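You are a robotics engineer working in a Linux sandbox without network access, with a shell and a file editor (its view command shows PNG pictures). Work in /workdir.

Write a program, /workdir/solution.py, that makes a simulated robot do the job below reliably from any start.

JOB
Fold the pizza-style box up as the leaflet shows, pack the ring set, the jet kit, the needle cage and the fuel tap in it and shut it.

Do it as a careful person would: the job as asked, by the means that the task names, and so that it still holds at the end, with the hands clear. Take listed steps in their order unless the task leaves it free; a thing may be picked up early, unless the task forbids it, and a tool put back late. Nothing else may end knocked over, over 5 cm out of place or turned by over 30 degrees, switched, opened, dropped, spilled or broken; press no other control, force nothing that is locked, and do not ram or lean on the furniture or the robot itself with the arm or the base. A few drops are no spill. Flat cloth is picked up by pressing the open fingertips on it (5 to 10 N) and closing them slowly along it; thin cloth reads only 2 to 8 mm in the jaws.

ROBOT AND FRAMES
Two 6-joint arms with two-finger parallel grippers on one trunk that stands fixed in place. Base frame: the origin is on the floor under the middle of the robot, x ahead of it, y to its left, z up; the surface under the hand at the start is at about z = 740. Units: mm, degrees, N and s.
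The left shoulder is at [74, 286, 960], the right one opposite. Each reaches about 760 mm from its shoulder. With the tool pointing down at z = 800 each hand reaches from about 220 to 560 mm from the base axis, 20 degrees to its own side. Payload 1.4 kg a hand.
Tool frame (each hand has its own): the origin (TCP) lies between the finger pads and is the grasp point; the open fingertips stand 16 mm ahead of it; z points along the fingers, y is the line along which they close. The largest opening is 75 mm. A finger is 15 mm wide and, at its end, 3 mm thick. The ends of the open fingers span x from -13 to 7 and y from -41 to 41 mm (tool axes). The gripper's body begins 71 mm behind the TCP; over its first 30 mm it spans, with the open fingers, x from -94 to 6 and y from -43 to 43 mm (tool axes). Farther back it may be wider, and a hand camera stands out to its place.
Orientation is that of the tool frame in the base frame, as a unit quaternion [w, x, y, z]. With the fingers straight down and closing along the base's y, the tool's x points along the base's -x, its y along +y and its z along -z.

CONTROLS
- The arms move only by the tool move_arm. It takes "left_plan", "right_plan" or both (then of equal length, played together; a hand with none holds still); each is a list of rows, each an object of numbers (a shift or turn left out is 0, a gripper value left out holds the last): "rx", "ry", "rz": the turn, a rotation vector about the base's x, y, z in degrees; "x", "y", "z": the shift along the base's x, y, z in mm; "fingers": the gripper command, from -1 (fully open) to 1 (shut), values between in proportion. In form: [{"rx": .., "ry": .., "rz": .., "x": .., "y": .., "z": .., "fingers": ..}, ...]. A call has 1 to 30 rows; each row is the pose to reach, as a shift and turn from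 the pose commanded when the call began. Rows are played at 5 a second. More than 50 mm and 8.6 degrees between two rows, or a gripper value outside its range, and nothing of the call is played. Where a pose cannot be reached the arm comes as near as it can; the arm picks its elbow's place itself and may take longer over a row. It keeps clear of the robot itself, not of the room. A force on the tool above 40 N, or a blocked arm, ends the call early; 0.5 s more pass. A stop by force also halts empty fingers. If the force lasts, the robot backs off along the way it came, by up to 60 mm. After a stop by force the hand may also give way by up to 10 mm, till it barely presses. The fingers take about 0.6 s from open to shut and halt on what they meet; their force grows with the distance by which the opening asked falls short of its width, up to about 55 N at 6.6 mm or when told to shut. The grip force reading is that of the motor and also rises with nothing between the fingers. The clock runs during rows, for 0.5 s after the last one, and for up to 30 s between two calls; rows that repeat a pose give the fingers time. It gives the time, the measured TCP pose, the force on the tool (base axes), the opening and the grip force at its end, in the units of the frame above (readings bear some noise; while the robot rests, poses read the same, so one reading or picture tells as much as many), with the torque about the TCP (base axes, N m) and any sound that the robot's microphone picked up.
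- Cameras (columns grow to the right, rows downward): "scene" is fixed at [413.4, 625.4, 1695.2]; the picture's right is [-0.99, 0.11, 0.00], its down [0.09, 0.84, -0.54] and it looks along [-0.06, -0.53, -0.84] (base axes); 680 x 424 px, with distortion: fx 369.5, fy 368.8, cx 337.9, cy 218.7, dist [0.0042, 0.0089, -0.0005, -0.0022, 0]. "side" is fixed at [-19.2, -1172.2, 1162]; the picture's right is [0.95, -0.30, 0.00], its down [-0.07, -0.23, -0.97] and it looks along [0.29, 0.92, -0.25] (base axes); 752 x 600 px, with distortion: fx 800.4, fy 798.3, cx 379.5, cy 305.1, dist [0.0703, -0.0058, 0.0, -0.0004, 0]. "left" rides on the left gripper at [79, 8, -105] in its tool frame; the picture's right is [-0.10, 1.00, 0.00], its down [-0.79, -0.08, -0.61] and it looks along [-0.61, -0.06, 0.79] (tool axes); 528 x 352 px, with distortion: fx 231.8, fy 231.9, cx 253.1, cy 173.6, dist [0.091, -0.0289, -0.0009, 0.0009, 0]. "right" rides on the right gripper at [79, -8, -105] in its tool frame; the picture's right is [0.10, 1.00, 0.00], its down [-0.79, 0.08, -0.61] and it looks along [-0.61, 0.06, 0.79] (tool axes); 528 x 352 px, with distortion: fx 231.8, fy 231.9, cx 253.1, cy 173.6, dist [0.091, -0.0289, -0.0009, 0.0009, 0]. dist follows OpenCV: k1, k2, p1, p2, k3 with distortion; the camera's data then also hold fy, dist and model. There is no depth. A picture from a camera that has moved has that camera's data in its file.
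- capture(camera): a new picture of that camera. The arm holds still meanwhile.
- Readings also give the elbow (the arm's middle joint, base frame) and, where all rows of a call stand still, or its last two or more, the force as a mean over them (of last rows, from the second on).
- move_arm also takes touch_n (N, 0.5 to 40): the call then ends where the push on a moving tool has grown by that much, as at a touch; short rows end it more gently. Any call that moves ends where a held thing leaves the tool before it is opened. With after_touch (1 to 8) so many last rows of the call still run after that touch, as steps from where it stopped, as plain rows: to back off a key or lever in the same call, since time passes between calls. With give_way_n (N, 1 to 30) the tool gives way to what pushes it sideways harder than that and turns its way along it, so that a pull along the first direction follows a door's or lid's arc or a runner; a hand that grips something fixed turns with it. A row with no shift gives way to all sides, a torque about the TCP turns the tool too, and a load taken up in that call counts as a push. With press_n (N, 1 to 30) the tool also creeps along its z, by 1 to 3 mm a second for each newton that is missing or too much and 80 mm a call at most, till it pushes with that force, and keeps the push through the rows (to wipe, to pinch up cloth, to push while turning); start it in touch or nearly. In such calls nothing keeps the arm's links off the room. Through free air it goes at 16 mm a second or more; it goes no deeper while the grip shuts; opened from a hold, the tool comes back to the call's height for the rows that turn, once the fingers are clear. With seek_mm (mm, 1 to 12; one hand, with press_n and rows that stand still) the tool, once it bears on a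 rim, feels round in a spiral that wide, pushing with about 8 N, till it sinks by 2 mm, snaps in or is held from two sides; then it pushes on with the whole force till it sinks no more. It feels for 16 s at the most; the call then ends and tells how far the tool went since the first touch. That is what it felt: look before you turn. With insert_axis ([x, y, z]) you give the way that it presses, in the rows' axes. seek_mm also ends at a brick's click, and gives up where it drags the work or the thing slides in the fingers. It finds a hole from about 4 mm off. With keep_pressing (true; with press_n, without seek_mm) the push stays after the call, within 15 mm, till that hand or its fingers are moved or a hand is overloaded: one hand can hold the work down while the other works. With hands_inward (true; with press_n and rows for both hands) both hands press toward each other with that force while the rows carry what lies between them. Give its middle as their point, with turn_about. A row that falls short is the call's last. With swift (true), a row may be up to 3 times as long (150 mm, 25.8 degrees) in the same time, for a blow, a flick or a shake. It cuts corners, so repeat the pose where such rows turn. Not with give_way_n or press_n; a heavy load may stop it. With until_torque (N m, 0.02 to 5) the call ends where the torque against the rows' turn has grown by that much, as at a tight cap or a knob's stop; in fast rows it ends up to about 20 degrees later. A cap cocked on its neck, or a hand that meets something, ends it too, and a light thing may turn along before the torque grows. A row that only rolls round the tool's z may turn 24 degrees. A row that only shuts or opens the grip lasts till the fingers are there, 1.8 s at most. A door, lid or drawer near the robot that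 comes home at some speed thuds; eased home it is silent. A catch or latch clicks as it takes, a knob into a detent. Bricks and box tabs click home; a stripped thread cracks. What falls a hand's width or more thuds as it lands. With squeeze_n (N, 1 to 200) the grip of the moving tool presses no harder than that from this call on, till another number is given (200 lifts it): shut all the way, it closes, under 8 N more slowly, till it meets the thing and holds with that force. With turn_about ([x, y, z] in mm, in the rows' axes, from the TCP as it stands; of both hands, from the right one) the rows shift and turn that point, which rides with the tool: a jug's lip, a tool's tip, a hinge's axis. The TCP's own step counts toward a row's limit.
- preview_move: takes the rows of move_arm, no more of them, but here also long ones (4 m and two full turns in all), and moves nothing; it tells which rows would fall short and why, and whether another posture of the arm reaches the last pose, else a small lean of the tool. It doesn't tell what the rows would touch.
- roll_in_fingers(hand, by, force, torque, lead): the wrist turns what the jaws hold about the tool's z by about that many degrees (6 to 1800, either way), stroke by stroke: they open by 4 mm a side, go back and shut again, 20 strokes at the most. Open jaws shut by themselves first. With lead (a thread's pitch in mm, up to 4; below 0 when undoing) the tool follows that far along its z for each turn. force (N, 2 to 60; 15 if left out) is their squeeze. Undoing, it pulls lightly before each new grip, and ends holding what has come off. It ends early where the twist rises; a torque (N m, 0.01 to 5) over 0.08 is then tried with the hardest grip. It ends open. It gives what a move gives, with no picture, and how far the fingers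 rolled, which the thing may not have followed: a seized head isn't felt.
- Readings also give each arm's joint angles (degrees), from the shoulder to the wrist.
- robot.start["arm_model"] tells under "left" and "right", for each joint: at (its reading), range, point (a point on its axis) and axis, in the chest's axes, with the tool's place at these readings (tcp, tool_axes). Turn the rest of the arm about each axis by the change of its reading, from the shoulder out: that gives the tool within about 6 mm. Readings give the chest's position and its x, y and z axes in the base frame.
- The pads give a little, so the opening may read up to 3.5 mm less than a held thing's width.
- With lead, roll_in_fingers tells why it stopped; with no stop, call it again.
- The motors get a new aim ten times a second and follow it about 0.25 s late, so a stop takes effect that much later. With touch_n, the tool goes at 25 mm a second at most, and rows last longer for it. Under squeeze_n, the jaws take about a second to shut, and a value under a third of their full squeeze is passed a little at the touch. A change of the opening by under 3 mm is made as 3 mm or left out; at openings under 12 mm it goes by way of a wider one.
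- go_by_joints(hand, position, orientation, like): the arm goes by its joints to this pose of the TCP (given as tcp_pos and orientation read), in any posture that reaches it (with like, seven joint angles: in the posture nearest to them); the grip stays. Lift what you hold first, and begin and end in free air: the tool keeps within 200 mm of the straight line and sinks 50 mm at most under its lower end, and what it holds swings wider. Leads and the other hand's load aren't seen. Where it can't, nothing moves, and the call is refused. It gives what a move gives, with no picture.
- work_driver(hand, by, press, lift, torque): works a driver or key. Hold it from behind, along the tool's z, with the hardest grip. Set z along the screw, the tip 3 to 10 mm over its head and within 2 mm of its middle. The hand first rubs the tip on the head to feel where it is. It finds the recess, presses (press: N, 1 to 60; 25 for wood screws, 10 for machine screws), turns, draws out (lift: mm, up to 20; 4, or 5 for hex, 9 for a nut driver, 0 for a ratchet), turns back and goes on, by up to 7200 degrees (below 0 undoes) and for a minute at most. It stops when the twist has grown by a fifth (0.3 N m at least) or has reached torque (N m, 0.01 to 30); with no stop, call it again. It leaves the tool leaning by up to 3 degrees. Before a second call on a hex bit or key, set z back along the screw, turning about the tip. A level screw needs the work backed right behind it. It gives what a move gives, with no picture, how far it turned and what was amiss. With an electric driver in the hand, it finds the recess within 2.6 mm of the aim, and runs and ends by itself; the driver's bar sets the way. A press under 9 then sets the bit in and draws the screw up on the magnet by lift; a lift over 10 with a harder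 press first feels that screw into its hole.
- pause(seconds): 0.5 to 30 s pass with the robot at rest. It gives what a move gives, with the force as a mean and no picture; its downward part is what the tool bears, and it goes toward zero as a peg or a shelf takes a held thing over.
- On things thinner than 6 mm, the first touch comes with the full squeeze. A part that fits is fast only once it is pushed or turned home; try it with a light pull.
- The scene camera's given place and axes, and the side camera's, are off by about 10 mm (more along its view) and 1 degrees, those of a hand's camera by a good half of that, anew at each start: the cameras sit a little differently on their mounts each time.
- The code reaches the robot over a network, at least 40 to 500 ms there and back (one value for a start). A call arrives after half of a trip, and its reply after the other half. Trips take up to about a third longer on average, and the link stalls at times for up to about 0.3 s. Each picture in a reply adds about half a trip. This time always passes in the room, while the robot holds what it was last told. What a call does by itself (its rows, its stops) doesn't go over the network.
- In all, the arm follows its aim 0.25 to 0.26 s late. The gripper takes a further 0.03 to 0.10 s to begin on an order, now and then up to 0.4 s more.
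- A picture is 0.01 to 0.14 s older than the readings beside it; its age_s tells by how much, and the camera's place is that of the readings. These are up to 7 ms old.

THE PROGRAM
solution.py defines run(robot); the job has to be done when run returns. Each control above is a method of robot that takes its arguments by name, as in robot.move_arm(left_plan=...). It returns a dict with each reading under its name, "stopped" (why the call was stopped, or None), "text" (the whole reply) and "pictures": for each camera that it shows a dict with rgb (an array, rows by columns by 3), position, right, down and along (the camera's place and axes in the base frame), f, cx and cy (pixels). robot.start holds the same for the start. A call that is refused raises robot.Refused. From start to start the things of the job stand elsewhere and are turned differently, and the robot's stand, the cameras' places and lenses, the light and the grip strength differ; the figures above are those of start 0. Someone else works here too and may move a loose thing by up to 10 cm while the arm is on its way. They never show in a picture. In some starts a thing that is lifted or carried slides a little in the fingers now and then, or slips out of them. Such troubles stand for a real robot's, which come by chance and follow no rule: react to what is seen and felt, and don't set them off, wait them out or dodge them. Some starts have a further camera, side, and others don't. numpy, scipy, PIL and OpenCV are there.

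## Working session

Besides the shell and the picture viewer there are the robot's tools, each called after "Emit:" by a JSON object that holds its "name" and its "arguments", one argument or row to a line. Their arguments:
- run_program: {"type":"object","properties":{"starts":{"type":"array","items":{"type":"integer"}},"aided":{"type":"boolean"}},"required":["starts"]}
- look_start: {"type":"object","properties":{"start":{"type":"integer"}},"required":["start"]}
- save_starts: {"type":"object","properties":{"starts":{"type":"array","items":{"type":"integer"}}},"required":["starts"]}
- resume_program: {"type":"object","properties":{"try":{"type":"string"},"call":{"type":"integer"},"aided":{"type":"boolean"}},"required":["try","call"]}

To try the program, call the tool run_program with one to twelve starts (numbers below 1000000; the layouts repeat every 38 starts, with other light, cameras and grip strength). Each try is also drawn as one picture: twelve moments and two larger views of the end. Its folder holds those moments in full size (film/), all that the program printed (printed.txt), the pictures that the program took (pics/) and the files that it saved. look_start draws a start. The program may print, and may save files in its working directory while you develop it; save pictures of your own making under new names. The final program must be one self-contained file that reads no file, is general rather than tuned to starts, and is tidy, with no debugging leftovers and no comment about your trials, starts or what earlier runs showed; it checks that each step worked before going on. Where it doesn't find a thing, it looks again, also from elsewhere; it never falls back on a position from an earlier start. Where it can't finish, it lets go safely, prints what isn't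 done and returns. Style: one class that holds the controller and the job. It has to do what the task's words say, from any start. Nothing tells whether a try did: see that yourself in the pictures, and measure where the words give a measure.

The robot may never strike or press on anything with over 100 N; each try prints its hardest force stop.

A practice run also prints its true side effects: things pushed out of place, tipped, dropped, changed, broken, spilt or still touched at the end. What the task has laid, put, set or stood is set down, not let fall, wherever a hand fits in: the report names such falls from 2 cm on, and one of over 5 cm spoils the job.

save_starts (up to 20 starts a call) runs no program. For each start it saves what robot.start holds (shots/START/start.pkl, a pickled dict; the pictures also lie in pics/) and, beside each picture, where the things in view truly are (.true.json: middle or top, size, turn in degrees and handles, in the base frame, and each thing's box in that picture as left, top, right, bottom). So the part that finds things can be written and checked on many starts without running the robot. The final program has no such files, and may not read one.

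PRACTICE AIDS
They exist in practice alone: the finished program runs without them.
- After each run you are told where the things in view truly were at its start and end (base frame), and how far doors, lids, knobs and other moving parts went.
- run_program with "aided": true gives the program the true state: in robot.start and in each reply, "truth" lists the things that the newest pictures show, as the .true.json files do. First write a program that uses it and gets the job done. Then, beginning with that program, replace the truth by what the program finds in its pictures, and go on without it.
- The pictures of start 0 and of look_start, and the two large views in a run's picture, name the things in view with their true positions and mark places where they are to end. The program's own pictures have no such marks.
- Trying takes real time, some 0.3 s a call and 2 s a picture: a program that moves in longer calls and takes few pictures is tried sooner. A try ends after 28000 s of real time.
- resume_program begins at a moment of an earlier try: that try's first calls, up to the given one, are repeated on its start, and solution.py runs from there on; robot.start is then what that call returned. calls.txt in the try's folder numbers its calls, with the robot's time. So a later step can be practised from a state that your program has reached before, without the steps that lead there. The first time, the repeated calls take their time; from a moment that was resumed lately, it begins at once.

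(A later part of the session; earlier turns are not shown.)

Emit:
{"name": "run_program", "arguments": {
  "starts": [0,1,2,3,4,5,8,12,15,30],
  "aided": true
}}

```text
start 0: the program ran to its end; ended at 268 s after 124 calls; force stops 2, the hardest at 40 N; side effects: none; picture: runs/063_start0/film.png
truly, at the start (base frame, mm): pizza-style box middle [382.0, 156.0, 741.0], turned 14.0 degrees; ring set middle [478.0, -282.0, 749.0], turned 56.0 degrees; pizza-style box inside top [382.0, 158.0, 743.0], turned 14.0 degrees; jet kit middle [285.0, -356.0, 750.0], turned 175.0 degrees; needle cage middle [336.0, -114.0, 750.0], turned -149.0 degrees; fuel tap middle [522.0, -169.0, 750.0], turned 100.0 degrees; pizza-style box left front ear middle [303.0, 15.0, 741.0], turned to -0.0 degrees (shut 90.0, open 0.0); pizza-style box left side middle [274.0, 129.0, 741.0], turned to 0.0 degrees (shut 90.0, open 0.0); pizza-style box front wall middle [410.0, 43.0, 741.0], turned to -0.0 degrees (shut 90.0, open 0.0); pizza-style box wall top middle [417.0, 16.0, 741.0], turned to -0.0 degrees (shut 90.0, open 0.0); pizza-style box inner wall middle [424.0, -10.0, 741.0], turned to 0.0 degrees (shut 90.0, open 0.0); pizza-style box left back ear middle [246.0, 241.0, 741.0], turned to 0.0 degrees (shut 90.0, open 0.0); pizza-style box back wall middle [354.0, 269.0, 741.0], turned to -0.0 degrees (shut 90.0, open 0.0); pizza-style box right front ear middle [518.0, 69.0, 741.0], turned to -0.0 degrees (shut 90.0, open 0.0); pizza-style box right side middle [490.0, 183.0, 741.0], turned to 0.0 degrees (shut 90.0, open 0.0); pizza-style box left lid wing middle [228.0, 355.0, 741.0], turned to 0.0 degrees (shut 90.0, open 0.0)
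truly, at the end (base frame, mm): pizza-style box middle [428.0, -220.0, 750.0], turned -40.0 degrees; ring set middle [319.0, -416.0, 749.0], turned 78.0 degrees; pizza-style box inside top [429.0, -219.0, 752.0], turned -40.0 degrees; jet kit middle [292.0, -497.0, 750.0], turned 139.0 degrees; needle cage middle [343.0, -341.0, 750.0], turned 148.0 degrees; fuel tap middle [380.0, -499.0, 750.0], turned -32.0 degrees; pizza-style box right front ear middle [418.0, -335.0, 790.0], turned to 73.7 degrees (shut 90.0, open 0.0); pizza-style box front wall middle [353.0, -308.0, 761.0], turned to 1.8 degrees (shut 90.0, open 0.0); pizza-style box right side middle [500.0, -280.0, 774.0], turned to 73.0 degrees (shut 90.0, open 0.0); pizza-style box wall top middle [335.0, -329.0, 764.0], turned to 1.3 degrees (shut 90.0, open 0.0); pizza-style box inner wall middle [317.0, -350.0, 768.0], turned to 1.4 degrees (shut 90.0, open 0.0); pizza-style box left front ear middle [279.0, -245.0, 782.0], turned to -1.0 degrees (shut 90.0, open 0.0); pizza-style box left side middle [355.0, -156.0, 772.0], turned to 64.0 degrees (shut 90.0, open 0.0); pizza-style box left lid wing middle [500.0, 20.0, 742.0], turned to 0.5 degrees (shut 90.0, open 0.0); pizza-style box left back ear middle [430.0, -68.0, 763.0], turned to 0.4 degrees (shut 90.0, open 0.0); pizza-style box right back ear middle [575.0, -192.0, 764.0], turned to -0.7 degrees (shut 90.0, open 0.0)
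truly, parts that move: pizza-style box left front ear turns from 90 (shut) to 0 (open) degrees: -0 at the start, -1.4 to 0.4 on the way, -1 at the end; pizza-style box left side turns from 90 (shut) to 0 (open) degrees: 0 at the start, 0 to 135.5 on the way, 64 at the end; pizza-style box front wall turns from 90 (shut) to 0 (open) degrees: -0 at the start, -0.1 to 2.2 on the way, 1.8 at the end; pizza-style box wall top turns from 90 (shut) to 0 (open) degrees: -0 at the start, -0.1 to 7.1 on the way, 1.3 at the end; pizza-style box inner wall turns from 90 (shut) to 0 (open) degrees: 0 at the start, -0.1 to 5.3 on the way, 1.4 at the end; pizza-style box left back ear turns from 90 (shut) to 0 (open) degrees: 0 at the start, -1.4 to 0.4 on the way, 0.4 at the end; pizza-style box back wall turns from 90 (shut) to 0 (open) degrees: -0 at the start, -11.8 to 4.2 on the way, -11 at the end; pizza-style box right front ear turns from 90 (shut) to 0 (open) degrees: -0 at the start, -1.3 to 129.9 on the way, 73.7 at the end

start 1: the program ran to its end; ended at 577 s after 258 calls; force stops 3, the hardest at 40 N; side effects: po box back is still touched; picture: runs/063_start1/film.png
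truly, at the start (base frame, mm): pizza-style box middle [498.0, 191.0, 741.0], turned 9.0 degrees; ring set middle [649.0, -201.0, 749.0], turned -97.0 degrees; pizza-style box inside top [498.0, 193.0, 743.0], turned 9.0 degrees; jet kit middle [582.0, -59.0, 750.0], turned -147.0 degrees; needle cage middle [517.0, -203.0, 750.0], turned -4.0 degrees; fuel tap middle [492.0, -397.0, 750.0], turned -176.0 degrees; pizza-style box left side middle [388.0, 173.0, 741.0], turned to 0.0 degrees (shut 90.0, open 0.0); pizza-style box left front ear middle [407.0, 57.0, 741.0], turned to -0.0 degrees (shut 90.0, open 0.0); pizza-style box left back ear middle [370.0, 287.0, 741.0], turned to 0.0 degrees (shut 90.0, open 0.0); pizza-style box front wall middle [517.0, 76.0, 741.0], turned to -0.0 degrees (shut 90.0, open 0.0); pizza-style box wall top middle [521.0, 49.0, 741.0], turned to -0.0 degrees (shut 90.0, open 0.0); pizza-style box inner wall middle [526.0, 21.0, 741.0], turned to 0.0 degrees (shut 90.0, open 0.0); pizza-style box back wall middle [480.0, 306.0, 741.0], turned to -0.0 degrees (shut 90.0, open 0.0); pizza-style box left lid wing middle [361.0, 402.0, 741.0], turned to 0.0 degrees (shut 90.0, open 0.0); pizza-style box right side middle [608.0, 209.0, 741.0], turned to 0.0 degrees (shut 90.0, open 0.0); pizza-style box right front ear middle [627.0, 93.0, 741.0], turned to -0.0 degrees (shut 90.0, open 0.0)
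truly, at the end (base frame, mm): pizza-style box middle [381.0, -49.0, 741.0], turned 1.0 degrees; ring set middle [649.0, -201.0, 749.0], turned -97.0 degrees; pizza-style box inside top [381.0, -47.0, 743.0], turned 1.0 degrees; jet kit middle [406.0, -391.0, 750.0], turned 166.0 degrees; needle cage middle [339.0, -442.0, 750.0], turned -30.0 degrees; fuel tap middle [492.0, -397.0, 750.0], turned -176.0 degrees; pizza-style box back wall middle [378.0, 68.0, 741.0], turned to 0.0 degrees (shut 90.0, open 0.0); pizza-style box inner wall middle [383.0, -158.0, 809.0], turned to 57.5 degrees (shut 90.0, open 0.0); pizza-style box left front ear middle [317.0, -145.0, 773.0], turned to 77.2 degrees (shut 90.0, open 0.0); pizza-style box left back ear middle [284.0, 65.0, 765.0], turned to -0.6 degrees (shut 90.0, open 0.0); pizza-style box wall top middle [384.0, -169.0, 785.0], turned to 6.3 degrees (shut 90.0, open 0.0); pizza-style box right back ear middle [470.0, 69.0, 765.0], turned to -0.2 degrees (shut 90.0, open 0.0); pizza-style box front wall middle [383.0, -154.0, 762.0], turned to 56.3 degrees (shut 90.0, open 0.0); pizza-style box lid middle [375.0, 179.0, 741.0], turned to -0.0 degrees (shut 90.0, open 0.0); pizza-style box left side middle [287.0, -51.0, 765.0], turned to 73.8 degrees (shut 90.0, open 0.0); pizza-style box right side middle [473.0, -46.0, 766.0], turned to 76.8 degrees (shut 90.0, open 0.0)
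truly, parts that move: pizza-style box left side turns from 90 (shut) to 0 (open) degrees: 0 at the start, 0 to 136.6 on the way, 73.8 at the end; pizza-style box left front ear turns from 90 (shut) to 0 (open) degrees: -0 at the start, -3.9 to 141 on the way, 77.2 at the end; pizza-style box left back ear turns from 90 (shut) to 0 (open) degrees: 0 at the start, -3.9 to 0.1 on the way, -0.6 at the end; pizza-style box front wall turns from 90 (shut) to 0 (open) degrees: -0 at the start, -0.1 to 100 on the way, 56.3 at the end; pizza-style box wall top turns from 90 (shut) to 0 (open) degrees: -0 at the start, -0.1 to 17.8 on the way, 6.3 at the end; pizza-style box inner wall turns from 90 (shut) to 0 (open) degrees: 0 at the start, 0 to 102.3 on the way, 57.5 at the end; pizza-style box back wall turns from 90 (shut) to 0 (open) degrees: -0 at the start, -3.5 to 2.7 on the way, 0 at the end; pizza-style box left lid wing turns from 90 (shut) to 0 (open) degrees: 0 at the start, 0 to 0 on the way, 0 at the end

start 2: the program ran to its end; ended at 554 s after 250 calls; force stops 1, the hardest at 40 N; side effects: po box front is still touched; po box inner is still touched; picture: runs/063_start2/film.png
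truly, at the start (base frame, mm): pizza-style box middle [451.0, 95.0, 741.0], turned -21.0 degrees; ring set middle [455.0, -300.0, 749.0], turned -6.0 degrees; pizza-style box inside top [451.0, 97.0, 743.0], turned -21.0 degrees; jet kit middle [373.0, -216.0, 750.0], turned -78.0 degrees; needle cage middle [653.0, -106.0, 750.0], turned -114.0 degrees; fuel tap middle [577.0, -380.0, 750.0], turned -29.0 degrees; pizza-style box left front ear middle [305.0, 26.0, 741.0], turned to -0.0 degrees (shut 90.0, open 0.0); pizza-style box left side middle [347.0, 135.0, 741.0], turned to 0.0 degrees (shut 90.0, open 0.0); pizza-style box front wall middle [408.0, -13.0, 741.0], turned to -0.0 degrees (shut 90.0, open 0.0); pizza-style box wall top middle [398.0, -39.0, 741.0], turned to -0.0 degrees (shut 90.0, open 0.0); pizza-style box inner wall middle [388.0, -65.0, 741.0], turned to 0.0 degrees (shut 90.0, open 0.0); pizza-style box left back ear middle [389.0, 243.0, 741.0], turned to 0.0 degrees (shut 90.0, open 0.0); pizza-style box right front ear middle [511.0, -55.0, 741.0], turned to -0.0 degrees (shut 90.0, open 0.0); pizza-style box back wall middle [493.0, 203.0, 741.0], turned to -0.0 degrees (shut 90.0, open 0.0); pizza-style box right side middle [554.0, 55.0, 741.0], turned to 0.0 degrees (shut 90.0, open 0.0); pizza-style box left lid wing middle [440.0, 346.0, 741.0], turned to 0.0 degrees (shut 90.0, open 0.0)
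truly, at the end (base frame, mm): pizza-style box middle [394.0, 91.0, 742.0], turned -3.0 degrees; ring set middle [340.0, -447.0, 749.0], turned -28.0 degrees; pizza-style box inside top [394.0, 92.0, 743.0], turned -3.0 degrees; jet kit middle [358.0, -380.0, 750.0], turned 166.0 degrees; needle cage middle [653.0, -106.0, 750.0], turned -114.0 degrees; fuel tap middle [577.0, -380.0, 750.0], turned -29.0 degrees; pizza-style box left front ear middle [333.0, 5.0, 767.0], turned to 89.6 degrees (shut 90.0, open 0.0); pizza-style box wall top middle [390.0, 2.0, 791.0], turned to 80.8 degrees (shut 90.0, open 0.0); pizza-style box inner wall middle [390.0, 6.0, 767.0], turned to 98.3 degrees (shut 90.0, open 0.0); pizza-style box front wall middle [390.0, -1.0, 766.0], turned to 89.5 degrees (shut 90.0, open 0.0); pizza-style box right back ear middle [458.0, 178.0, 767.0], turned to 85.4 degrees (shut 90.0, open 0.0); pizza-style box left side middle [307.0, 95.0, 766.0], turned to 88.9 degrees (shut 90.0, open 0.0); pizza-style box right front ear middle [448.0, 0.0, 767.0], turned to 89.9 degrees (shut 90.0, open 0.0); pizza-style box back wall middle [400.0, 207.0, 742.0], turned to -0.4 degrees (shut 90.0, open 0.0); pizza-style box right side middle [481.0, 86.0, 766.0], turned to 88.6 degrees (shut 90.0, open 0.0); pizza-style box left back ear middle [313.0, 210.0, 767.0], turned to -0.7 degrees (shut 90.0, open 0.0)
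truly, parts that move: pizza-style box left front ear turns from 90 (shut) to 0 (open) degrees: -0 at the start, -3.6 to 141.8 on the way, 89.6 at the end; pizza-style box left side turns from 90 (shut) to 0 (open) degrees: 0 at the start, 0 to 136.4 on the way, 88.9 at the end; pizza-style box front wall turns from 90 (shut) to 0 (open) degrees: -0 at the start, -0.1 to 95.9 on the way, 89.5 at the end; pizza-style box wall top turns from 90 (shut) to 0 (open) degrees: -0 at the start, -0.1 to 86.3 on the way, 80.8 at the end; pizza-style box inner wall turns from 90 (shut) to 0 (open) degrees: 0 at the start, -0.1 to 123.1 on the way, 98.3 at the end; pizza-style box left back ear turns from 90 (shut) to 0 (open) degrees: 0 at the start, -3.6 to 0.1 on the way, -0.7 at the end; pizza-style box right front ear turns from 90 (shut) to 0 (open) degrees: -0 at the start, -2 to 140.8 on the way, 89.9 at the end; pizza-style box back wall turns from 90 (shut) to 0 (open) degrees: -0 at the start, -4.5 to 2.7 on the way, -0.4 at the end

start 3: the program ran to its end; ended at 232 s after 102 calls; force stops 0; side effects: po box left dust is still touched; po box right front ear is still touched; picture: runs/063_start3/film.png
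truly, at the start (base frame, mm): pizza-style box middle [387.0, 59.0, 741.0], turned 18.0 degrees; ring set middle [549.0, -201.0, 749.0], turned 53.0 degrees; pizza-style box inside top [386.0, 60.0, 743.0], turned 18.0 degrees; jet kit middle [442.0, -275.0, 750.0], turned -79.0 degrees; needle cage middle [357.0, -241.0, 750.0], turned -58.0 degrees; fuel tap middle [695.0, -167.0, 750.0], turned 169.0 degrees; pizza-style box left side middle [281.0, 24.0, 741.0], turned to 0.0 degrees (shut 90.0, open 0.0); pizza-style box left back ear middle [245.0, 135.0, 741.0], turned to 0.0 degrees (shut 90.0, open 0.0); pizza-style box left front ear middle [317.0, -87.0, 741.0], turned to -0.0 degrees (shut 90.0, open 0.0); pizza-style box back wall middle [351.0, 169.0, 741.0], turned to -0.0 degrees (shut 90.0, open 0.0); pizza-style box front wall middle [423.0, -52.0, 741.0], turned to -0.0 degrees (shut 90.0, open 0.0); pizza-style box inner wall middle [440.0, -104.0, 741.0], turned to -0.0 degrees (shut 90.0, open 0.0); pizza-style box wall top middle [431.0, -78.0, 741.0], turned to -0.0 degrees (shut 90.0, open 0.0); pizza-style box left lid wing middle [219.0, 247.0, 741.0], turned to 0.0 degrees (shut 90.0, open 0.0); pizza-style box right side middle [492.0, 93.0, 741.0], turned to -0.0 degrees (shut 90.0, open 0.0); pizza-style box lid middle [316.0, 275.0, 741.0], turned to -0.0 degrees (shut 90.0, open 0.0)
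truly, at the end (base frame, mm): pizza-style box middle [212.0, -166.0, 680.0], turned 51.0 degrees; ring set middle [405.0, -446.0, 749.0], turned -24.0 degrees; pizza-style box inside top [210.0, -165.0, 680.0], turned 51.0 degrees; jet kit middle [323.0, -445.0, 750.0], turned -30.0 degrees; needle cage middle [349.0, -375.0, 750.0], turned -16.0 degrees; fuel tap middle [695.0, -167.0, 750.0], turned 169.0 degrees; pizza-style box right front ear middle [275.0, -209.0, 818.0], turned to -3.7 degrees (shut 90.0, open 0.0); pizza-style box right side middle [240.0, -111.0, 764.0], turned to 50.5 degrees (shut 90.0, open 0.0); pizza-style box front wall middle [244.0, -264.0, 734.0], turned to 0.5 degrees (shut 90.0, open 0.0); pizza-style box wall top middle [252.0, -287.0, 747.0], turned to 0.1 degrees (shut 90.0, open 0.0); pizza-style box inner wall middle [260.0, -310.0, 760.0], turned to 0.0 degrees (shut 90.0, open 0.0); pizza-style box right back ear middle [208.0, -13.0, 710.0], turned to -0.2 degrees (shut 90.0, open 0.0); pizza-style box left front ear middle [184.0, -315.0, 680.0], turned to -0.4 degrees (shut 90.0, open 0.0); pizza-style box back wall middle [180.0, -68.0, 626.0], turned to -2.2 degrees (shut 90.0, open 0.0); pizza-style box left side middle [151.0, -217.0, 626.0], turned to 73.7 degrees (shut 90.0, open 0.0); pizza-style box left back ear middle [118.0, -119.0, 573.0], turned to 1.1 degrees (shut 90.0, open 0.0)
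truly, parts that move: pizza-style box left side turns from 90 (shut) to 0 (open) degrees: 0 at the start, 0 to 134.8 on the way, 73.7 at the end; pizza-style box left back ear turns from 90 (shut) to 0 (open) degrees: 0 at the start, -1.1 to 1.1 on the way, 1.1 at the end; pizza-style box left front ear turns from 90 (shut) to 0 (open) degrees: -0 at the start, -1.2 to 0.1 on the way, -0.4 at the end; pizza-style box back wall turns from 90 (shut) to 0 (open) degrees: -0 at the start, -2.3 to 0.4 on the way, -2.2 at the end; pizza-style box front wall turns from 90 (shut) to 0 (open) degrees: -0 at the start, -0 to 1 on the way, 0.5 at the end; pizza-style box inner wall turns from 90 (shut) to 0 (open) degrees: -0 at the start, -0 to -0 on the way, 0 at the end; pizza-style box wall top turns from 90 (shut) to 0 (open) degrees: -0 at the start, -0 to 0.1 on the way, 0.1 at the end; pizza-style box left lid wing turns from 90 (shut) to 0 (open) degrees: 0 at the start, 0 to 0 on the way, -0 at the end

start 4: the program ran to its end; ended at 80 s after 38 calls; force stops 0; side effects: none; picture: runs/063_start4/film.png
truly, at the start (base frame, mm): pizza-style box middle [392.0, 143.0, 741.0], turned 14.0 degrees; ring set middle [315.0, -281.0, 749.0], turned 124.0 degrees; pizza-style box inside top [392.0, 144.0, 743.0], turned 14.0 degrees; jet kit middle [278.0, -382.0, 750.0], turned 86.0 degrees; needle cage middle [257.0, -86.0, 750.0], turned 60.0 degrees; fuel tap middle [525.0, -219.0, 750.0], turned -157.0 degrees; pizza-style box left front ear middle [312.0, 2.0, 741.0], turned to -0.0 degrees (shut 90.0, open 0.0); pizza-style box left side middle [284.0, 116.0, 741.0], turned to 0.0 degrees (shut 90.0, open 0.0); pizza-style box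 front wall middle [420.0, 30.0, 741.0], turned to -0.0 degrees (shut 90.0, open 0.0); pizza-style box wall top middle [426.0, 3.0, 741.0], turned to -0.0 degrees (shut 90.0, open 0.0); pizza-style box left back ear middle [257.0, 229.0, 741.0], turned to 0.0 degrees (shut 90.0, open 0.0); pizza-style box inner wall middle [433.0, -24.0, 741.0], turned to 0.0 degrees (shut 90.0, open 0.0); pizza-style box back wall middle [365.0, 256.0, 741.0], turned to -0.0 degrees (shut 90.0, open 0.0); pizza-style box right front ear middle [528.0, 55.0, 741.0], turned to -0.0 degrees (shut 90.0, open 0.0); pizza-style box right side middle [500.0, 169.0, 741.0], turned to 0.0 degrees (shut 90.0, open 0.0); pizza-style box left lid wing middle [239.0, 343.0, 741.0], turned to 0.0 degrees (shut 90.0, open 0.0)
truly, at the end (base frame, mm): pizza-style box middle [392.0, 143.0, 741.0], turned 14.0 degrees; ring set middle [308.0, -451.0, 749.0], turned 58.0 degrees; pizza-style box inside top [392.0, 144.0, 743.0], turned 14.0 degrees; jet kit middle [278.0, -382.0, 750.0], turned 86.0 degrees; needle cage middle [257.0, -86.0, 750.0], turned 60.0 degrees; fuel tap middle [349.0, -363.0, 750.0], turned 168.0 degrees; pizza-style box left front ear middle [312.0, 2.0, 741.0], turned to -0.0 degrees (shut 90.0, open 0.0); pizza-style box inner wall middle [433.0, -24.0, 741.0], turned to 0.0 degrees (shut 90.0, open 0.0); pizza-style box wall top middle [426.0, 3.0, 741.0], turned to -0.0 degrees (shut 90.0, open 0.0); pizza-style box front wall middle [420.0, 30.0, 741.0], turned to -0.0 degrees (shut 90.0, open 0.0); pizza-style box left side middle [284.0, 116.0, 741.0], turned to 0.0 degrees (shut 90.0, open 0.0); pizza-style box right side middle [500.0, 169.0, 741.0], turned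 to 0.0 degrees (shut 90.0, open 0.0); pizza-style box back wall middle [365.0, 256.0, 741.0], turned to -0.0 degrees (shut 90.0, open 0.0); pizza-style box right front ear middle [528.0, 55.0, 741.0], turned to -0.0 degrees (shut 90.0, open 0.0); pizza-style box right back ear middle [472.0, 281.0, 741.0], turned to 0.0 degrees (shut 90.0, open 0.0); pizza-style box left back ear middle [257.0, 229.0, 741.0], turned to 0.0 degrees (shut 90.0, open 0.0)
truly, parts that move: pizza-style box left front ear turns from 90 (shut) to 0 (open) degrees: -0 at the start, -0 to -0 on the way, -0 at the end; pizza-style box left side turns from 90 (shut) to 0 (open) degrees: 0 at the start, 0 to 0 on the way, 0 at the end; pizza-style box front wall turns from 90 (shut) to 0 (open) degrees: -0 at the start, -0 to -0 on the way, -0 at the end; pizza-style box wall top turns from 90 (shut) to 0 (open) degrees: -0 at the start, -0 to -0 on the way, -0 at the end; pizza-style box left back ear turns from 90 (shut) to 0 (open) degrees: 0 at the start, 0 to 0 on the way, 0 at the end; pizza-style box inner wall turns from 90 (shut) to 0 (open) degrees: 0 at the start, 0 to 0 on the way, 0 at the end; pizza-style box back wall turns from 90 (shut) to 0 (open) degrees: -0 at the start, -0 to -0 on the way, -0 at the end; pizza-style box right front ear turns from 90 (shut) to 0 (open) degrees: -0 at the start, -0 to -0 on the way, -0 at the end

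start 5: the program ran to its end; ended at 583 s after 293 calls; force stops 3, the hardest at 40 N; side effects: po box back is still touched; picture: runs/063_start5/film.png
truly, at the start (base frame, mm): pizza-style box middle [305.0, 200.0, 741.0], turned -12.0 degrees; ring set middle [261.0, -111.0, 749.0], turned 111.0 degrees; pizza-style box inside top [305.0, 202.0, 743.0], turned -12.0 degrees; jet kit middle [442.0, -54.0, 750.0], turned 36.0 degrees; needle cage middle [375.0, -289.0, 750.0], turned 151.0 degrees; fuel tap middle [399.0, -158.0, 750.0], turned -6.0 degrees; pizza-style box front wall middle [281.0, 86.0, 741.0], turned to -0.0 degrees (shut 90.0, open 0.0); pizza-style box wall top middle [275.0, 59.0, 741.0], turned to -0.0 degrees (shut 90.0, open 0.0); pizza-style box right front ear middle [389.0, 62.0, 741.0], turned to -0.0 degrees (shut 90.0, open 0.0); pizza-style box inner wall middle [270.0, 32.0, 741.0], turned to 0.0 degrees (shut 90.0, open 0.0); pizza-style box right side middle [413.0, 177.0, 741.0], turned to 0.0 degrees (shut 90.0, open 0.0); pizza-style box left front ear middle [172.0, 108.0, 741.0], turned to -0.0 degrees (shut 90.0, open 0.0); pizza-style box left side middle [196.0, 223.0, 741.0], turned to 0.0 degrees (shut 90.0, open 0.0); pizza-style box back wall middle [328.0, 314.0, 741.0], turned to -0.0 degrees (shut 90.0, open 0.0); pizza-style box right back ear middle [437.0, 291.0, 741.0], turned to 0.0 degrees (shut 90.0, open 0.0); pizza-style box left back ear middle [220.0, 336.0, 741.0], turned to 0.0 degrees (shut 90.0, open 0.0)
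truly, at the end (base frame, mm): pizza-style box middle [348.0, -3.0, 741.0], turned 2.0 degrees; ring set middle [531.0, -343.0, 749.0], turned -4.0 degrees; pizza-style box inside top [348.0, -1.0, 743.0], turned 2.0 degrees; jet kit middle [604.0, -357.0, 750.0], turned -6.0 degrees; needle cage middle [366.0, -354.0, 750.0], turned 170.0 degrees; fuel tap middle [456.0, -355.0, 750.0], turned -7.0 degrees; pizza-style box back wall middle [343.0, 113.0, 741.0], turned to 0.1 degrees (shut 90.0, open 0.0); pizza-style box inner wall middle [353.0, -105.0, 810.0], turned to 21.0 degrees (shut 90.0, open 0.0); pizza-style box left front ear middle [288.0, -95.0, 773.0], turned to 87.1 degrees (shut 90.0, open 0.0); pizza-style box wall top middle [353.0, -119.0, 787.0], turned to 43.3 degrees (shut 90.0, open 0.0); pizza-style box left back ear middle [251.0, 109.0, 765.0], turned to 1.0 degrees (shut 90.0, open 0.0); pizza-style box right back ear middle [442.0, 117.0, 762.0], turned to 1.1 degrees (shut 90.0, open 0.0); pizza-style box front wall middle [353.0, -107.0, 763.0], turned to 58.8 degrees (shut 90.0, open 0.0); pizza-style box lid middle [339.0, 223.0, 757.0], turned to 10.6 degrees (shut 90.0, open 0.0); pizza-style box left side middle [256.0, -7.0, 765.0], turned to 75.6 degrees (shut 90.0, open 0.0); pizza-style box right side middle [448.0, 1.0, 762.0], turned to 58.1 degrees (shut 90.0, open 0.0)
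truly, parts that move: pizza-style box front wall turns from 90 (shut) to 0 (open) degrees: -0 at the start, -0.2 to 106.4 on the way, 58.8 at the end; pizza-style box wall top turns from 90 (shut) to 0 (open) degrees: -0 at the start, -0.1 to 60.5 on the way, 43.3 at the end; pizza-style box right front ear turns from 90 (shut) to 0 (open) degrees: -0 at the start, -4.1 to 141.2 on the way, 99.7 at the end; pizza-style box inner wall turns from 90 (shut) to 0 (open) degrees: 0 at the start, -0.4 to 47.6 on the way, 21 at the end; pizza-style box right side turns from 90 (shut) to 0 (open) degrees: 0 at the start, 0 to 110.7 on the way, 58.1 at the end; pizza-style box left front ear turns from 90 (shut) to 0 (open) degrees: -0 at the start, -3.7 to 156.6 on the way, 87.1 at the end; pizza-style box left side turns from 90 (shut) to 0 (open) degrees: 0 at the start, 0 to 136.4 on the way, 75.6 at the end; pizza-style box back wall turns from 90 (shut) to 0 (open) degrees: -0 at the start, -6.1 to 4 on the way, 0.1 at the end

start 8: the program ran to its end; ended at 501 s after 239 calls; force stops 2, the hardest at 40 N; side effects: none; picture: runs/063_start8/film.png
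truly, at the start (base frame, mm): pizza-style box middle [395.0, 116.0, 741.0], turned -2.0 degrees; ring set middle [276.0, -140.0, 749.0], turned -170.0 degrees; pizza-style box inside top [395.0, 117.0, 743.0], turned -2.0 degrees; jet kit middle [330.0, -260.0, 750.0], turned 124.0 degrees; needle cage middle [209.0, -1.0, 750.0], turned 137.0 degrees; fuel tap middle [428.0, -189.0, 750.0], turned -165.0 degrees; pizza-style box inner wall middle [389.0, -56.0, 741.0], turned to 0.0 degrees (shut 90.0, open 0.0); pizza-style box left side middle [284.0, 120.0, 741.0], turned to 0.0 degrees (shut 90.0, open 0.0); pizza-style box left front ear middle [280.0, 2.0, 741.0], turned to -0.0 degrees (shut 90.0, open 0.0); pizza-style box wall top middle [390.0, -28.0, 741.0], turned to -0.0 degrees (shut 90.0, open 0.0); pizza-style box front wall middle [391.0, -1.0, 741.0], turned to -0.0 degrees (shut 90.0, open 0.0); pizza-style box left back ear middle [288.0, 235.0, 741.0], turned to 0.0 degrees (shut 90.0, open 0.0); pizza-style box right front ear middle [502.0, -6.0, 741.0], turned to -0.0 degrees (shut 90.0, open 0.0); pizza-style box back wall middle [399.0, 232.0, 741.0], turned to -0.0 degrees (shut 90.0, open 0.0); pizza-style box right side middle [506.0, 112.0, 741.0], turned to 0.0 degrees (shut 90.0, open 0.0); pizza-style box left lid wing middle [302.0, 350.0, 741.0], turned to 0.0 degrees (shut 90.0, open 0.0)
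truly, at the end (base frame, mm): pizza-style box middle [367.0, -25.0, 741.0], turned 38.0 degrees; ring set middle [491.0, -405.0, 749.0], turned 77.0 degrees; pizza-style box inside top [366.0, -23.0, 743.0], turned 38.0 degrees; jet kit middle [336.0, -402.0, 750.0], turned 160.0 degrees; needle cage middle [246.0, -399.0, 750.0], turned 152.0 degrees; fuel tap middle [411.0, -388.0, 750.0], turned 166.0 degrees; pizza-style box back wall middle [295.0, 67.0, 741.0], turned to 0.0 degrees (shut 90.0, open 0.0); pizza-style box left front ear middle [363.0, -151.0, 778.0], turned to 72.9 degrees (shut 90.0, open 0.0); pizza-style box right back ear middle [370.0, 125.0, 764.0], turned to -0.2 degrees (shut 90.0, open 0.0); pizza-style box inner wall middle [457.0, -140.0, 772.0], turned to 83.6 degrees (shut 90.0, open 0.0); pizza-style box left back ear middle [215.0, 3.0, 760.0], turned to 0.0 degrees (shut 90.0, open 0.0); pizza-style box front wall middle [439.0, -116.0, 744.0], turned to 6.1 degrees (shut 90.0, open 0.0); pizza-style box lid middle [226.0, 154.0, 741.0], turned to 0.0 degrees (shut 90.0, open 0.0); pizza-style box wall top middle [456.0, -138.0, 747.0], turned to 1.8 degrees (shut 90.0, open 0.0); pizza-style box right side middle [441.0, 34.0, 765.0], turned to 69.9 degrees (shut 90.0, open 0.0); pizza-style box left side middle [286.0, -88.0, 760.0], turned to 49.0 degrees (shut 90.0, open 0.0)
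truly, parts that move: pizza-style box inner wall turns from 90 (shut) to 0 (open) degrees: 0 at the start, -0.2 to 153.5 on the way, 83.6 at the end; pizza-style box left side turns from 90 (shut) to 0 (open) degrees: 0 at the start, 0 to 138.2 on the way, 49 at the end; pizza-style box left front ear turns from 90 (shut) to 0 (open) degrees: -0 at the start, -7.3 to 141 on the way, 72.9 at the end; pizza-style box wall top turns from 90 (shut) to 0 (open) degrees: -0 at the start, -0 to 14.6 on the way, 1.8 at the end; pizza-style box front wall turns from 90 (shut) to 0 (open) degrees: -0 at the start, -0.3 to 34.8 on the way, 6.1 at the end; pizza-style box left back ear turns from 90 (shut) to 0 (open) degrees: 0 at the start, -7.2 to 0.1 on the way, 0 at the end; pizza-style box right front ear turns from 90 (shut) to 0 (open) degrees: -0 at the start, -1.4 to 141 on the way, 55.1 at the end; pizza-style box back wall turns from 90 (shut) to 0 (open) degrees: -0 at the start, -4.4 to 2.7 on the way, 0 at the end

start 12: the program ran to its end; ended at 604 s after 260 calls; force stops 1, the hardest at 40 N; side effects: none; picture: runs/063_start12/film.png
truly, at the start (base frame, mm): pizza-style box middle [408.0, 90.0, 741.0], turned -20.0 degrees; ring set middle [275.0, -259.0, 749.0], turned -60.0 degrees; pizza-style box inside top [409.0, 91.0, 743.0], turned -20.0 degrees; jet kit middle [475.0, -277.0, 750.0], turned 69.0 degrees; needle cage middle [561.0, -107.0, 750.0], turned -135.0 degrees; fuel tap middle [369.0, -255.0, 750.0], turned -61.0 degrees; pizza-style box left front ear middle [264.0, 18.0, 741.0], turned to -0.0 degrees (shut 90.0, open 0.0); pizza-style box left side middle [304.0, 128.0, 741.0], turned to 0.0 degrees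 (shut 90.0, open 0.0); pizza-style box inner wall middle [349.0, -71.0, 741.0], turned to 0.0 degrees (shut 90.0, open 0.0); pizza-style box front wall middle [368.0, -20.0, 741.0], turned to -0.0 degrees (shut 90.0, open 0.0); pizza-style box wall top middle [359.0, -46.0, 741.0], turned to -0.0 degrees (shut 90.0, open 0.0); pizza-style box right front ear middle [472.0, -59.0, 741.0], turned to -0.0 degrees (shut 90.0, open 0.0); pizza-style box left back ear middle [344.0, 236.0, 741.0], turned to 0.0 degrees (shut 90.0, open 0.0); pizza-style box back wall middle [448.0, 199.0, 741.0], turned to -0.0 degrees (shut 90.0, open 0.0); pizza-style box right side middle [513.0, 51.0, 741.0], turned to 0.0 degrees (shut 90.0, open 0.0); pizza-style box right back ear middle [552.0, 160.0, 741.0], turned to 0.0 degrees (shut 90.0, open 0.0)
truly, at the end (base frame, mm): pizza-style box middle [374.0, -16.0, 741.0], turned 18.0 degrees; ring set middle [345.0, -381.0, 749.0], turned -17.0 degrees; pizza-style box inside top [374.0, -14.0, 743.0], turned 18.0 degrees; jet kit middle [318.0, -457.0, 750.0], turned -31.0 degrees; needle cage middle [422.0, -371.0, 750.0], turned 170.0 degrees; fuel tap middle [404.0, -454.0, 750.0], turned -24.0 degrees; pizza-style box back wall middle [339.0, 95.0, 741.0], turned to 0.0 degrees (shut 90.0, open 0.0); pizza-style box left front ear middle [334.0, -130.0, 776.0], turned to 73.8 degrees (shut 90.0, open 0.0); pizza-style box left back ear middle [246.0, 65.0, 763.0], turned to 0.2 degrees (shut 90.0, open 0.0); pizza-style box right back ear middle [428.0, 123.0, 765.0], turned to -0.5 degrees (shut 90.0, open 0.0); pizza-style box inner wall middle [419.0, -154.0, 772.0], turned to 86.4 degrees (shut 90.0, open 0.0); pizza-style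 box front wall middle [410.0, -126.0, 744.0], turned to 5.8 degrees (shut 90.0, open 0.0); pizza-style box wall top middle [418.0, -153.0, 747.0], turned to 2.1 degrees (shut 90.0, open 0.0); pizza-style box lid middle [305.0, 201.0, 741.0], turned to -0.0 degrees (shut 90.0, open 0.0); pizza-style box left side middle [281.0, -46.0, 763.0], turned to 61.9 degrees (shut 90.0, open 0.0); pizza-style box right side middle [463.0, 13.0, 765.0], turned to 75.1 degrees (shut 90.0, open 0.0)
truly, parts that move: pizza-style box left front ear turns from 90 (shut) to 0 (open) degrees: -0 at the start, -7.2 to 140.8 on the way, 73.8 at the end; pizza-style box left side turns from 90 (shut) to 0 (open) degrees: 0 at the start, 0 to 138.2 on the way, 61.9 at the end; pizza-style box inner wall turns from 90 (shut) to 0 (open) degrees: 0 at the start, -0.6 to 151.3 on the way, 86.4 at the end; pizza-style box front wall turns from 90 (shut) to 0 (open) degrees: -0 at the start, -0.4 to 35.2 on the way, 5.8 at the end; pizza-style box wall top turns from 90 (shut) to 0 (open) degrees: -0 at the start, -0.1 to 14.9 on the way, 2.1 at the end; pizza-style box right front ear turns from 90 (shut) to 0 (open) degrees: -0 at the start, -3.4 to 141 on the way, 85.9 at the end; pizza-style box left back ear turns from 90 (shut) to 0 (open) degrees: 0 at the start, -7.1 to 0.3 on the way, 0.2 at the end; pizza-style box back wall turns from 90 (shut) to 0 (open) degrees: -0 at the start, -4 to 2.8 on the way, 0 at the end

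start 15: the program ran to its end; ended at 70 s after 40 calls; force stops 0; side effects: none; picture: runs/063_start15/film.png
truly, at the start (base frame, mm): pizza-style box middle [545.0, 153.0, 741.0], turned 25.0 degrees; ring set middle [615.0, -118.0, 749.0], turned -4.0 degrees; pizza-style box inside top [544.0, 154.0, 743.0], turned 25.0 degrees; jet kit middle [454.0, -241.0, 750.0], turned -73.0 degrees; needle cage middle [433.0, -134.0, 750.0], turned 39.0 degrees; fuel tap middle [559.0, -221.0, 750.0], turned -25.0 degrees; pizza-style box left back ear middle [395.0, 210.0, 741.0], turned to 0.0 degrees (shut 90.0, open 0.0); pizza-style box left side middle [445.0, 105.0, 741.0], turned to 0.0 degrees (shut 90.0, open 0.0); pizza-style box left lid wing middle [355.0, 318.0, 741.0], turned to 0.0 degrees (shut 90.0, open 0.0); pizza-style box back wall middle [495.0, 258.0, 741.0], turned to -0.0 degrees (shut 90.0, open 0.0); pizza-style box left front ear middle [495.0, -1.0, 741.0], turned to -0.0 degrees (shut 90.0, open 0.0); pizza-style box lid middle [448.0, 358.0, 741.0], turned to -0.0 degrees (shut 90.0, open 0.0); pizza-style box front wall middle [595.0, 48.0, 741.0], turned to -0.0 degrees (shut 90.0, open 0.0); pizza-style box wall top middle [607.0, 22.0, 741.0], turned to -0.0 degrees (shut 90.0, open 0.0); pizza-style box right back ear middle [596.0, 305.0, 741.0], turned to 0.0 degrees (shut 90.0, open 0.0); pizza-style box lid flap middle [402.0, 454.0, 741.0], turned to 0.0 degrees (shut 90.0, open 0.0)
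truly, at the end (base frame, mm): pizza-style box middle [545.0, 153.0, 741.0], turned 25.0 degrees; ring set middle [615.0, -118.0, 749.0], turned -4.0 degrees; pizza-style box inside top [544.0, 154.0, 743.0], turned 25.0 degrees; jet kit middle [571.0, -411.0, 750.0], turned 0.0 degrees; needle cage middle [453.0, -225.0, 750.0], turned 43.0 degrees; fuel tap middle [651.0, -391.0, 750.0], turned -8.0 degrees; pizza-style box left side middle [445.0, 105.0, 741.0], turned to 0.0 degrees (shut 90.0, open 0.0); pizza-style box left front ear middle [495.0, -1.0, 741.0], turned to -0.0 degrees (shut 90.0, open 0.0); pizza-style box left back ear middle [395.0, 210.0, 741.0], turned to 0.0 degrees (shut 90.0, open 0.0); pizza-style box back wall middle [495.0, 258.0, 741.0], turned to -0.0 degrees (shut 90.0, open 0.0); pizza-style box inner wall middle [619.0, -2.0, 741.0], turned to 0.0 degrees (shut 90.0, open 0.0); pizza-style box left lid wing middle [355.0, 318.0, 741.0], turned to 0.0 degrees (shut 90.0, open 0.0); pizza-style box wall top middle [607.0, 22.0, 741.0], turned to -0.0 degrees (shut 90.0, open 0.0); pizza-style box front wall middle [595.0, 48.0, 741.0], turned to -0.0 degrees (shut 90.0, open 0.0); pizza-style box lid middle [448.0, 358.0, 741.0], turned to -0.0 degrees (shut 90.0, open 0.0); pizza-style box right side middle [646.0, 200.0, 741.0], turned to 0.0 degrees (shut 90.0, open 0.0)
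truly, parts that move: pizza-style box left back ear turns from 90 (shut) to 0 (open) degrees: 0 at the start, 0 to 0 on the way, 0 at the end; pizza-style box left side turns from 90 (shut) to 0 (open) degrees: 0 at the start, 0 to 0 on the way, 0 at the end; pizza-style box left lid wing turns from 90 (shut) to 0 (open) degrees: 0 at the start, 0 to 0 on the way, 0 at the end; pizza-style box back wall turns from 90 (shut) to 0 (open) degrees: -0 at the start, -0 to -0 on the way, -0 at the end; pizza-style box left front ear turns from 90 (shut) to 0 (open) degrees: -0 at the start, -0 to -0 on the way, -0 at the end; pizza-style box lid turns from 90 (shut) to 0 (open) degrees: -0 at the start, -0 to -0 on the way, -0 at the end; pizza-style box front wall turns from 90 (shut) to 0 (open) degrees: -0 at the start, -0 to -0 on the way, -0 at the end; pizza-style box wall top turns from 90 (shut) to 0 (open) degrees: -0 at the start, -0 to -0 on the way, -0 at the end

start 30: the program ran to its end; ended at 529 s after 252 calls; force stops 4, the hardest at 40 N; side effects: po box is still touched; po box front is still touched; po box left side is still touched; po box left front ear is still touched; picture: runs/063_start30/film.png
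truly, at the start (base frame, mm): pizza-style box middle [430.0, 302.0, 741.0], turned -38.0 degrees; ring set middle [414.0, -66.0, 749.0], turned 65.0 degrees; pizza-style box inside top [432.0, 303.0, 743.0], turned -38.0 degrees; jet kit middle [441.0, -193.0, 750.0], turned -136.0 degrees; needle cage middle [506.0, -18.0, 750.0], turned 1.0 degrees; fuel tap middle [252.0, -172.0, 750.0], turned -22.0 degrees; pizza-style box wall top middle [343.0, 188.0, 741.0], turned to -0.0 degrees (shut 90.0, open 0.0); pizza-style box front wall middle [360.0, 210.0, 741.0], turned to -0.0 degrees (shut 90.0, open 0.0); pizza-style box inner wall middle [326.0, 166.0, 741.0], turned to 0.0 degrees (shut 90.0, open 0.0); pizza-style box right front ear middle [447.0, 141.0, 741.0], turned to -0.0 degrees (shut 90.0, open 0.0); pizza-style box left front ear middle [271.0, 276.0, 741.0], turned to -0.0 degrees (shut 90.0, open 0.0); pizza-style box right side middle [519.0, 234.0, 741.0], turned to 0.0 degrees (shut 90.0, open 0.0); pizza-style box left side middle [342.0, 370.0, 741.0], turned to 0.0 degrees (shut 90.0, open 0.0); pizza-style box back wall middle [501.0, 394.0, 741.0], turned to -0.0 degrees (shut 90.0, open 0.0); pizza-style box right back ear middle [589.0, 326.0, 741.0], turned to 0.0 degrees (shut 90.0, open 0.0); pizza-style box left back ear middle [413.0, 461.0, 741.0], turned to 0.0 degrees (shut 90.0, open 0.0)
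truly, at the end (base frame, mm): pizza-style box middle [367.0, -40.0, 741.0], turned 22.0 degrees; ring set middle [595.0, -178.0, 749.0], turned 11.0 degrees; pizza-style box inside top [366.0, -39.0, 743.0], turned 22.0 degrees; jet kit middle [551.0, -314.0, 750.0], turned 178.0 degrees; needle cage middle [572.0, -107.0, 750.0], turned 21.0 degrees; fuel tap middle [614.0, -255.0, 750.0], turned -170.0 degrees; pizza-style box left front ear middle [332.0, -155.0, 777.0], turned to 78.6 degrees (shut 90.0, open 0.0); pizza-style box back wall middle [324.0, 68.0, 742.0], turned to 0.0 degrees (shut 90.0, open 0.0); pizza-style box right back ear middle [413.0, 102.0, 764.0], turned to -0.8 degrees (shut 90.0, open 0.0); pizza-style box front wall middle [410.0, -148.0, 744.0], turned to 5.6 degrees (shut 90.0, open 0.0); pizza-style box left side middle [274.0, -77.0, 762.0], turned to 58.0 degrees (shut 90.0, open 0.0); pizza-style box inner wall middle [420.0, -175.0, 771.0], turned to 89.5 degrees (shut 90.0, open 0.0); pizza-style box wall top middle [420.0, -174.0, 747.0], turned to 1.2 degrees (shut 90.0, open 0.0); pizza-style box lid middle [283.0, 171.0, 742.0], turned to -0.0 degrees (shut 90.0, open 0.0); pizza-style box left back ear middle [232.0, 31.0, 762.0], turned to 0.1 degrees (shut 90.0, open 0.0); pizza-style box right lid wing middle [376.0, 211.0, 742.0], turned to 0.2 degrees (shut 90.0, open 0.0)
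truly, parts that move: pizza-style box wall top turns from 90 (shut) to 0 (open) degrees: -0 at the start, -0 to 13.5 on the way, 1.2 at the end; pizza-style box front wall turns from 90 (shut) to 0 (open) degrees: -0 at the start, -0.1 to 38.1 on the way, 5.6 at the end; pizza-style box inner wall turns from 90 (shut) to 0 (open) degrees: 0 at the start, 0 to 154.7 on the way, 89.5 at the end; pizza-style box right front ear turns from 90 (shut) to 0 (open) degrees: -0 at the start, -2.1 to 140.8 on the way, 71.8 at the end; pizza-style box left front ear turns from 90 (shut) to 0 (open) degrees: -0 at the start, -6.7 to 141.3 on the way, 78.6 at the end; pizza-style box right side turns from 90 (shut) to 0 (open) degrees: 0 at the start, 0 to 134.2 on the way, 69.4 at the end; pizza-style box left side turns from 90 (shut) to 0 (open) degrees: 0 at the start, 0 to 137.9 on the way, 58 at the end; pizza-style box back wall turns from 90 (shut) to 0 (open) degrees: -0 at the start, -3.9 to 2.7 on the way, 0 at the end
```

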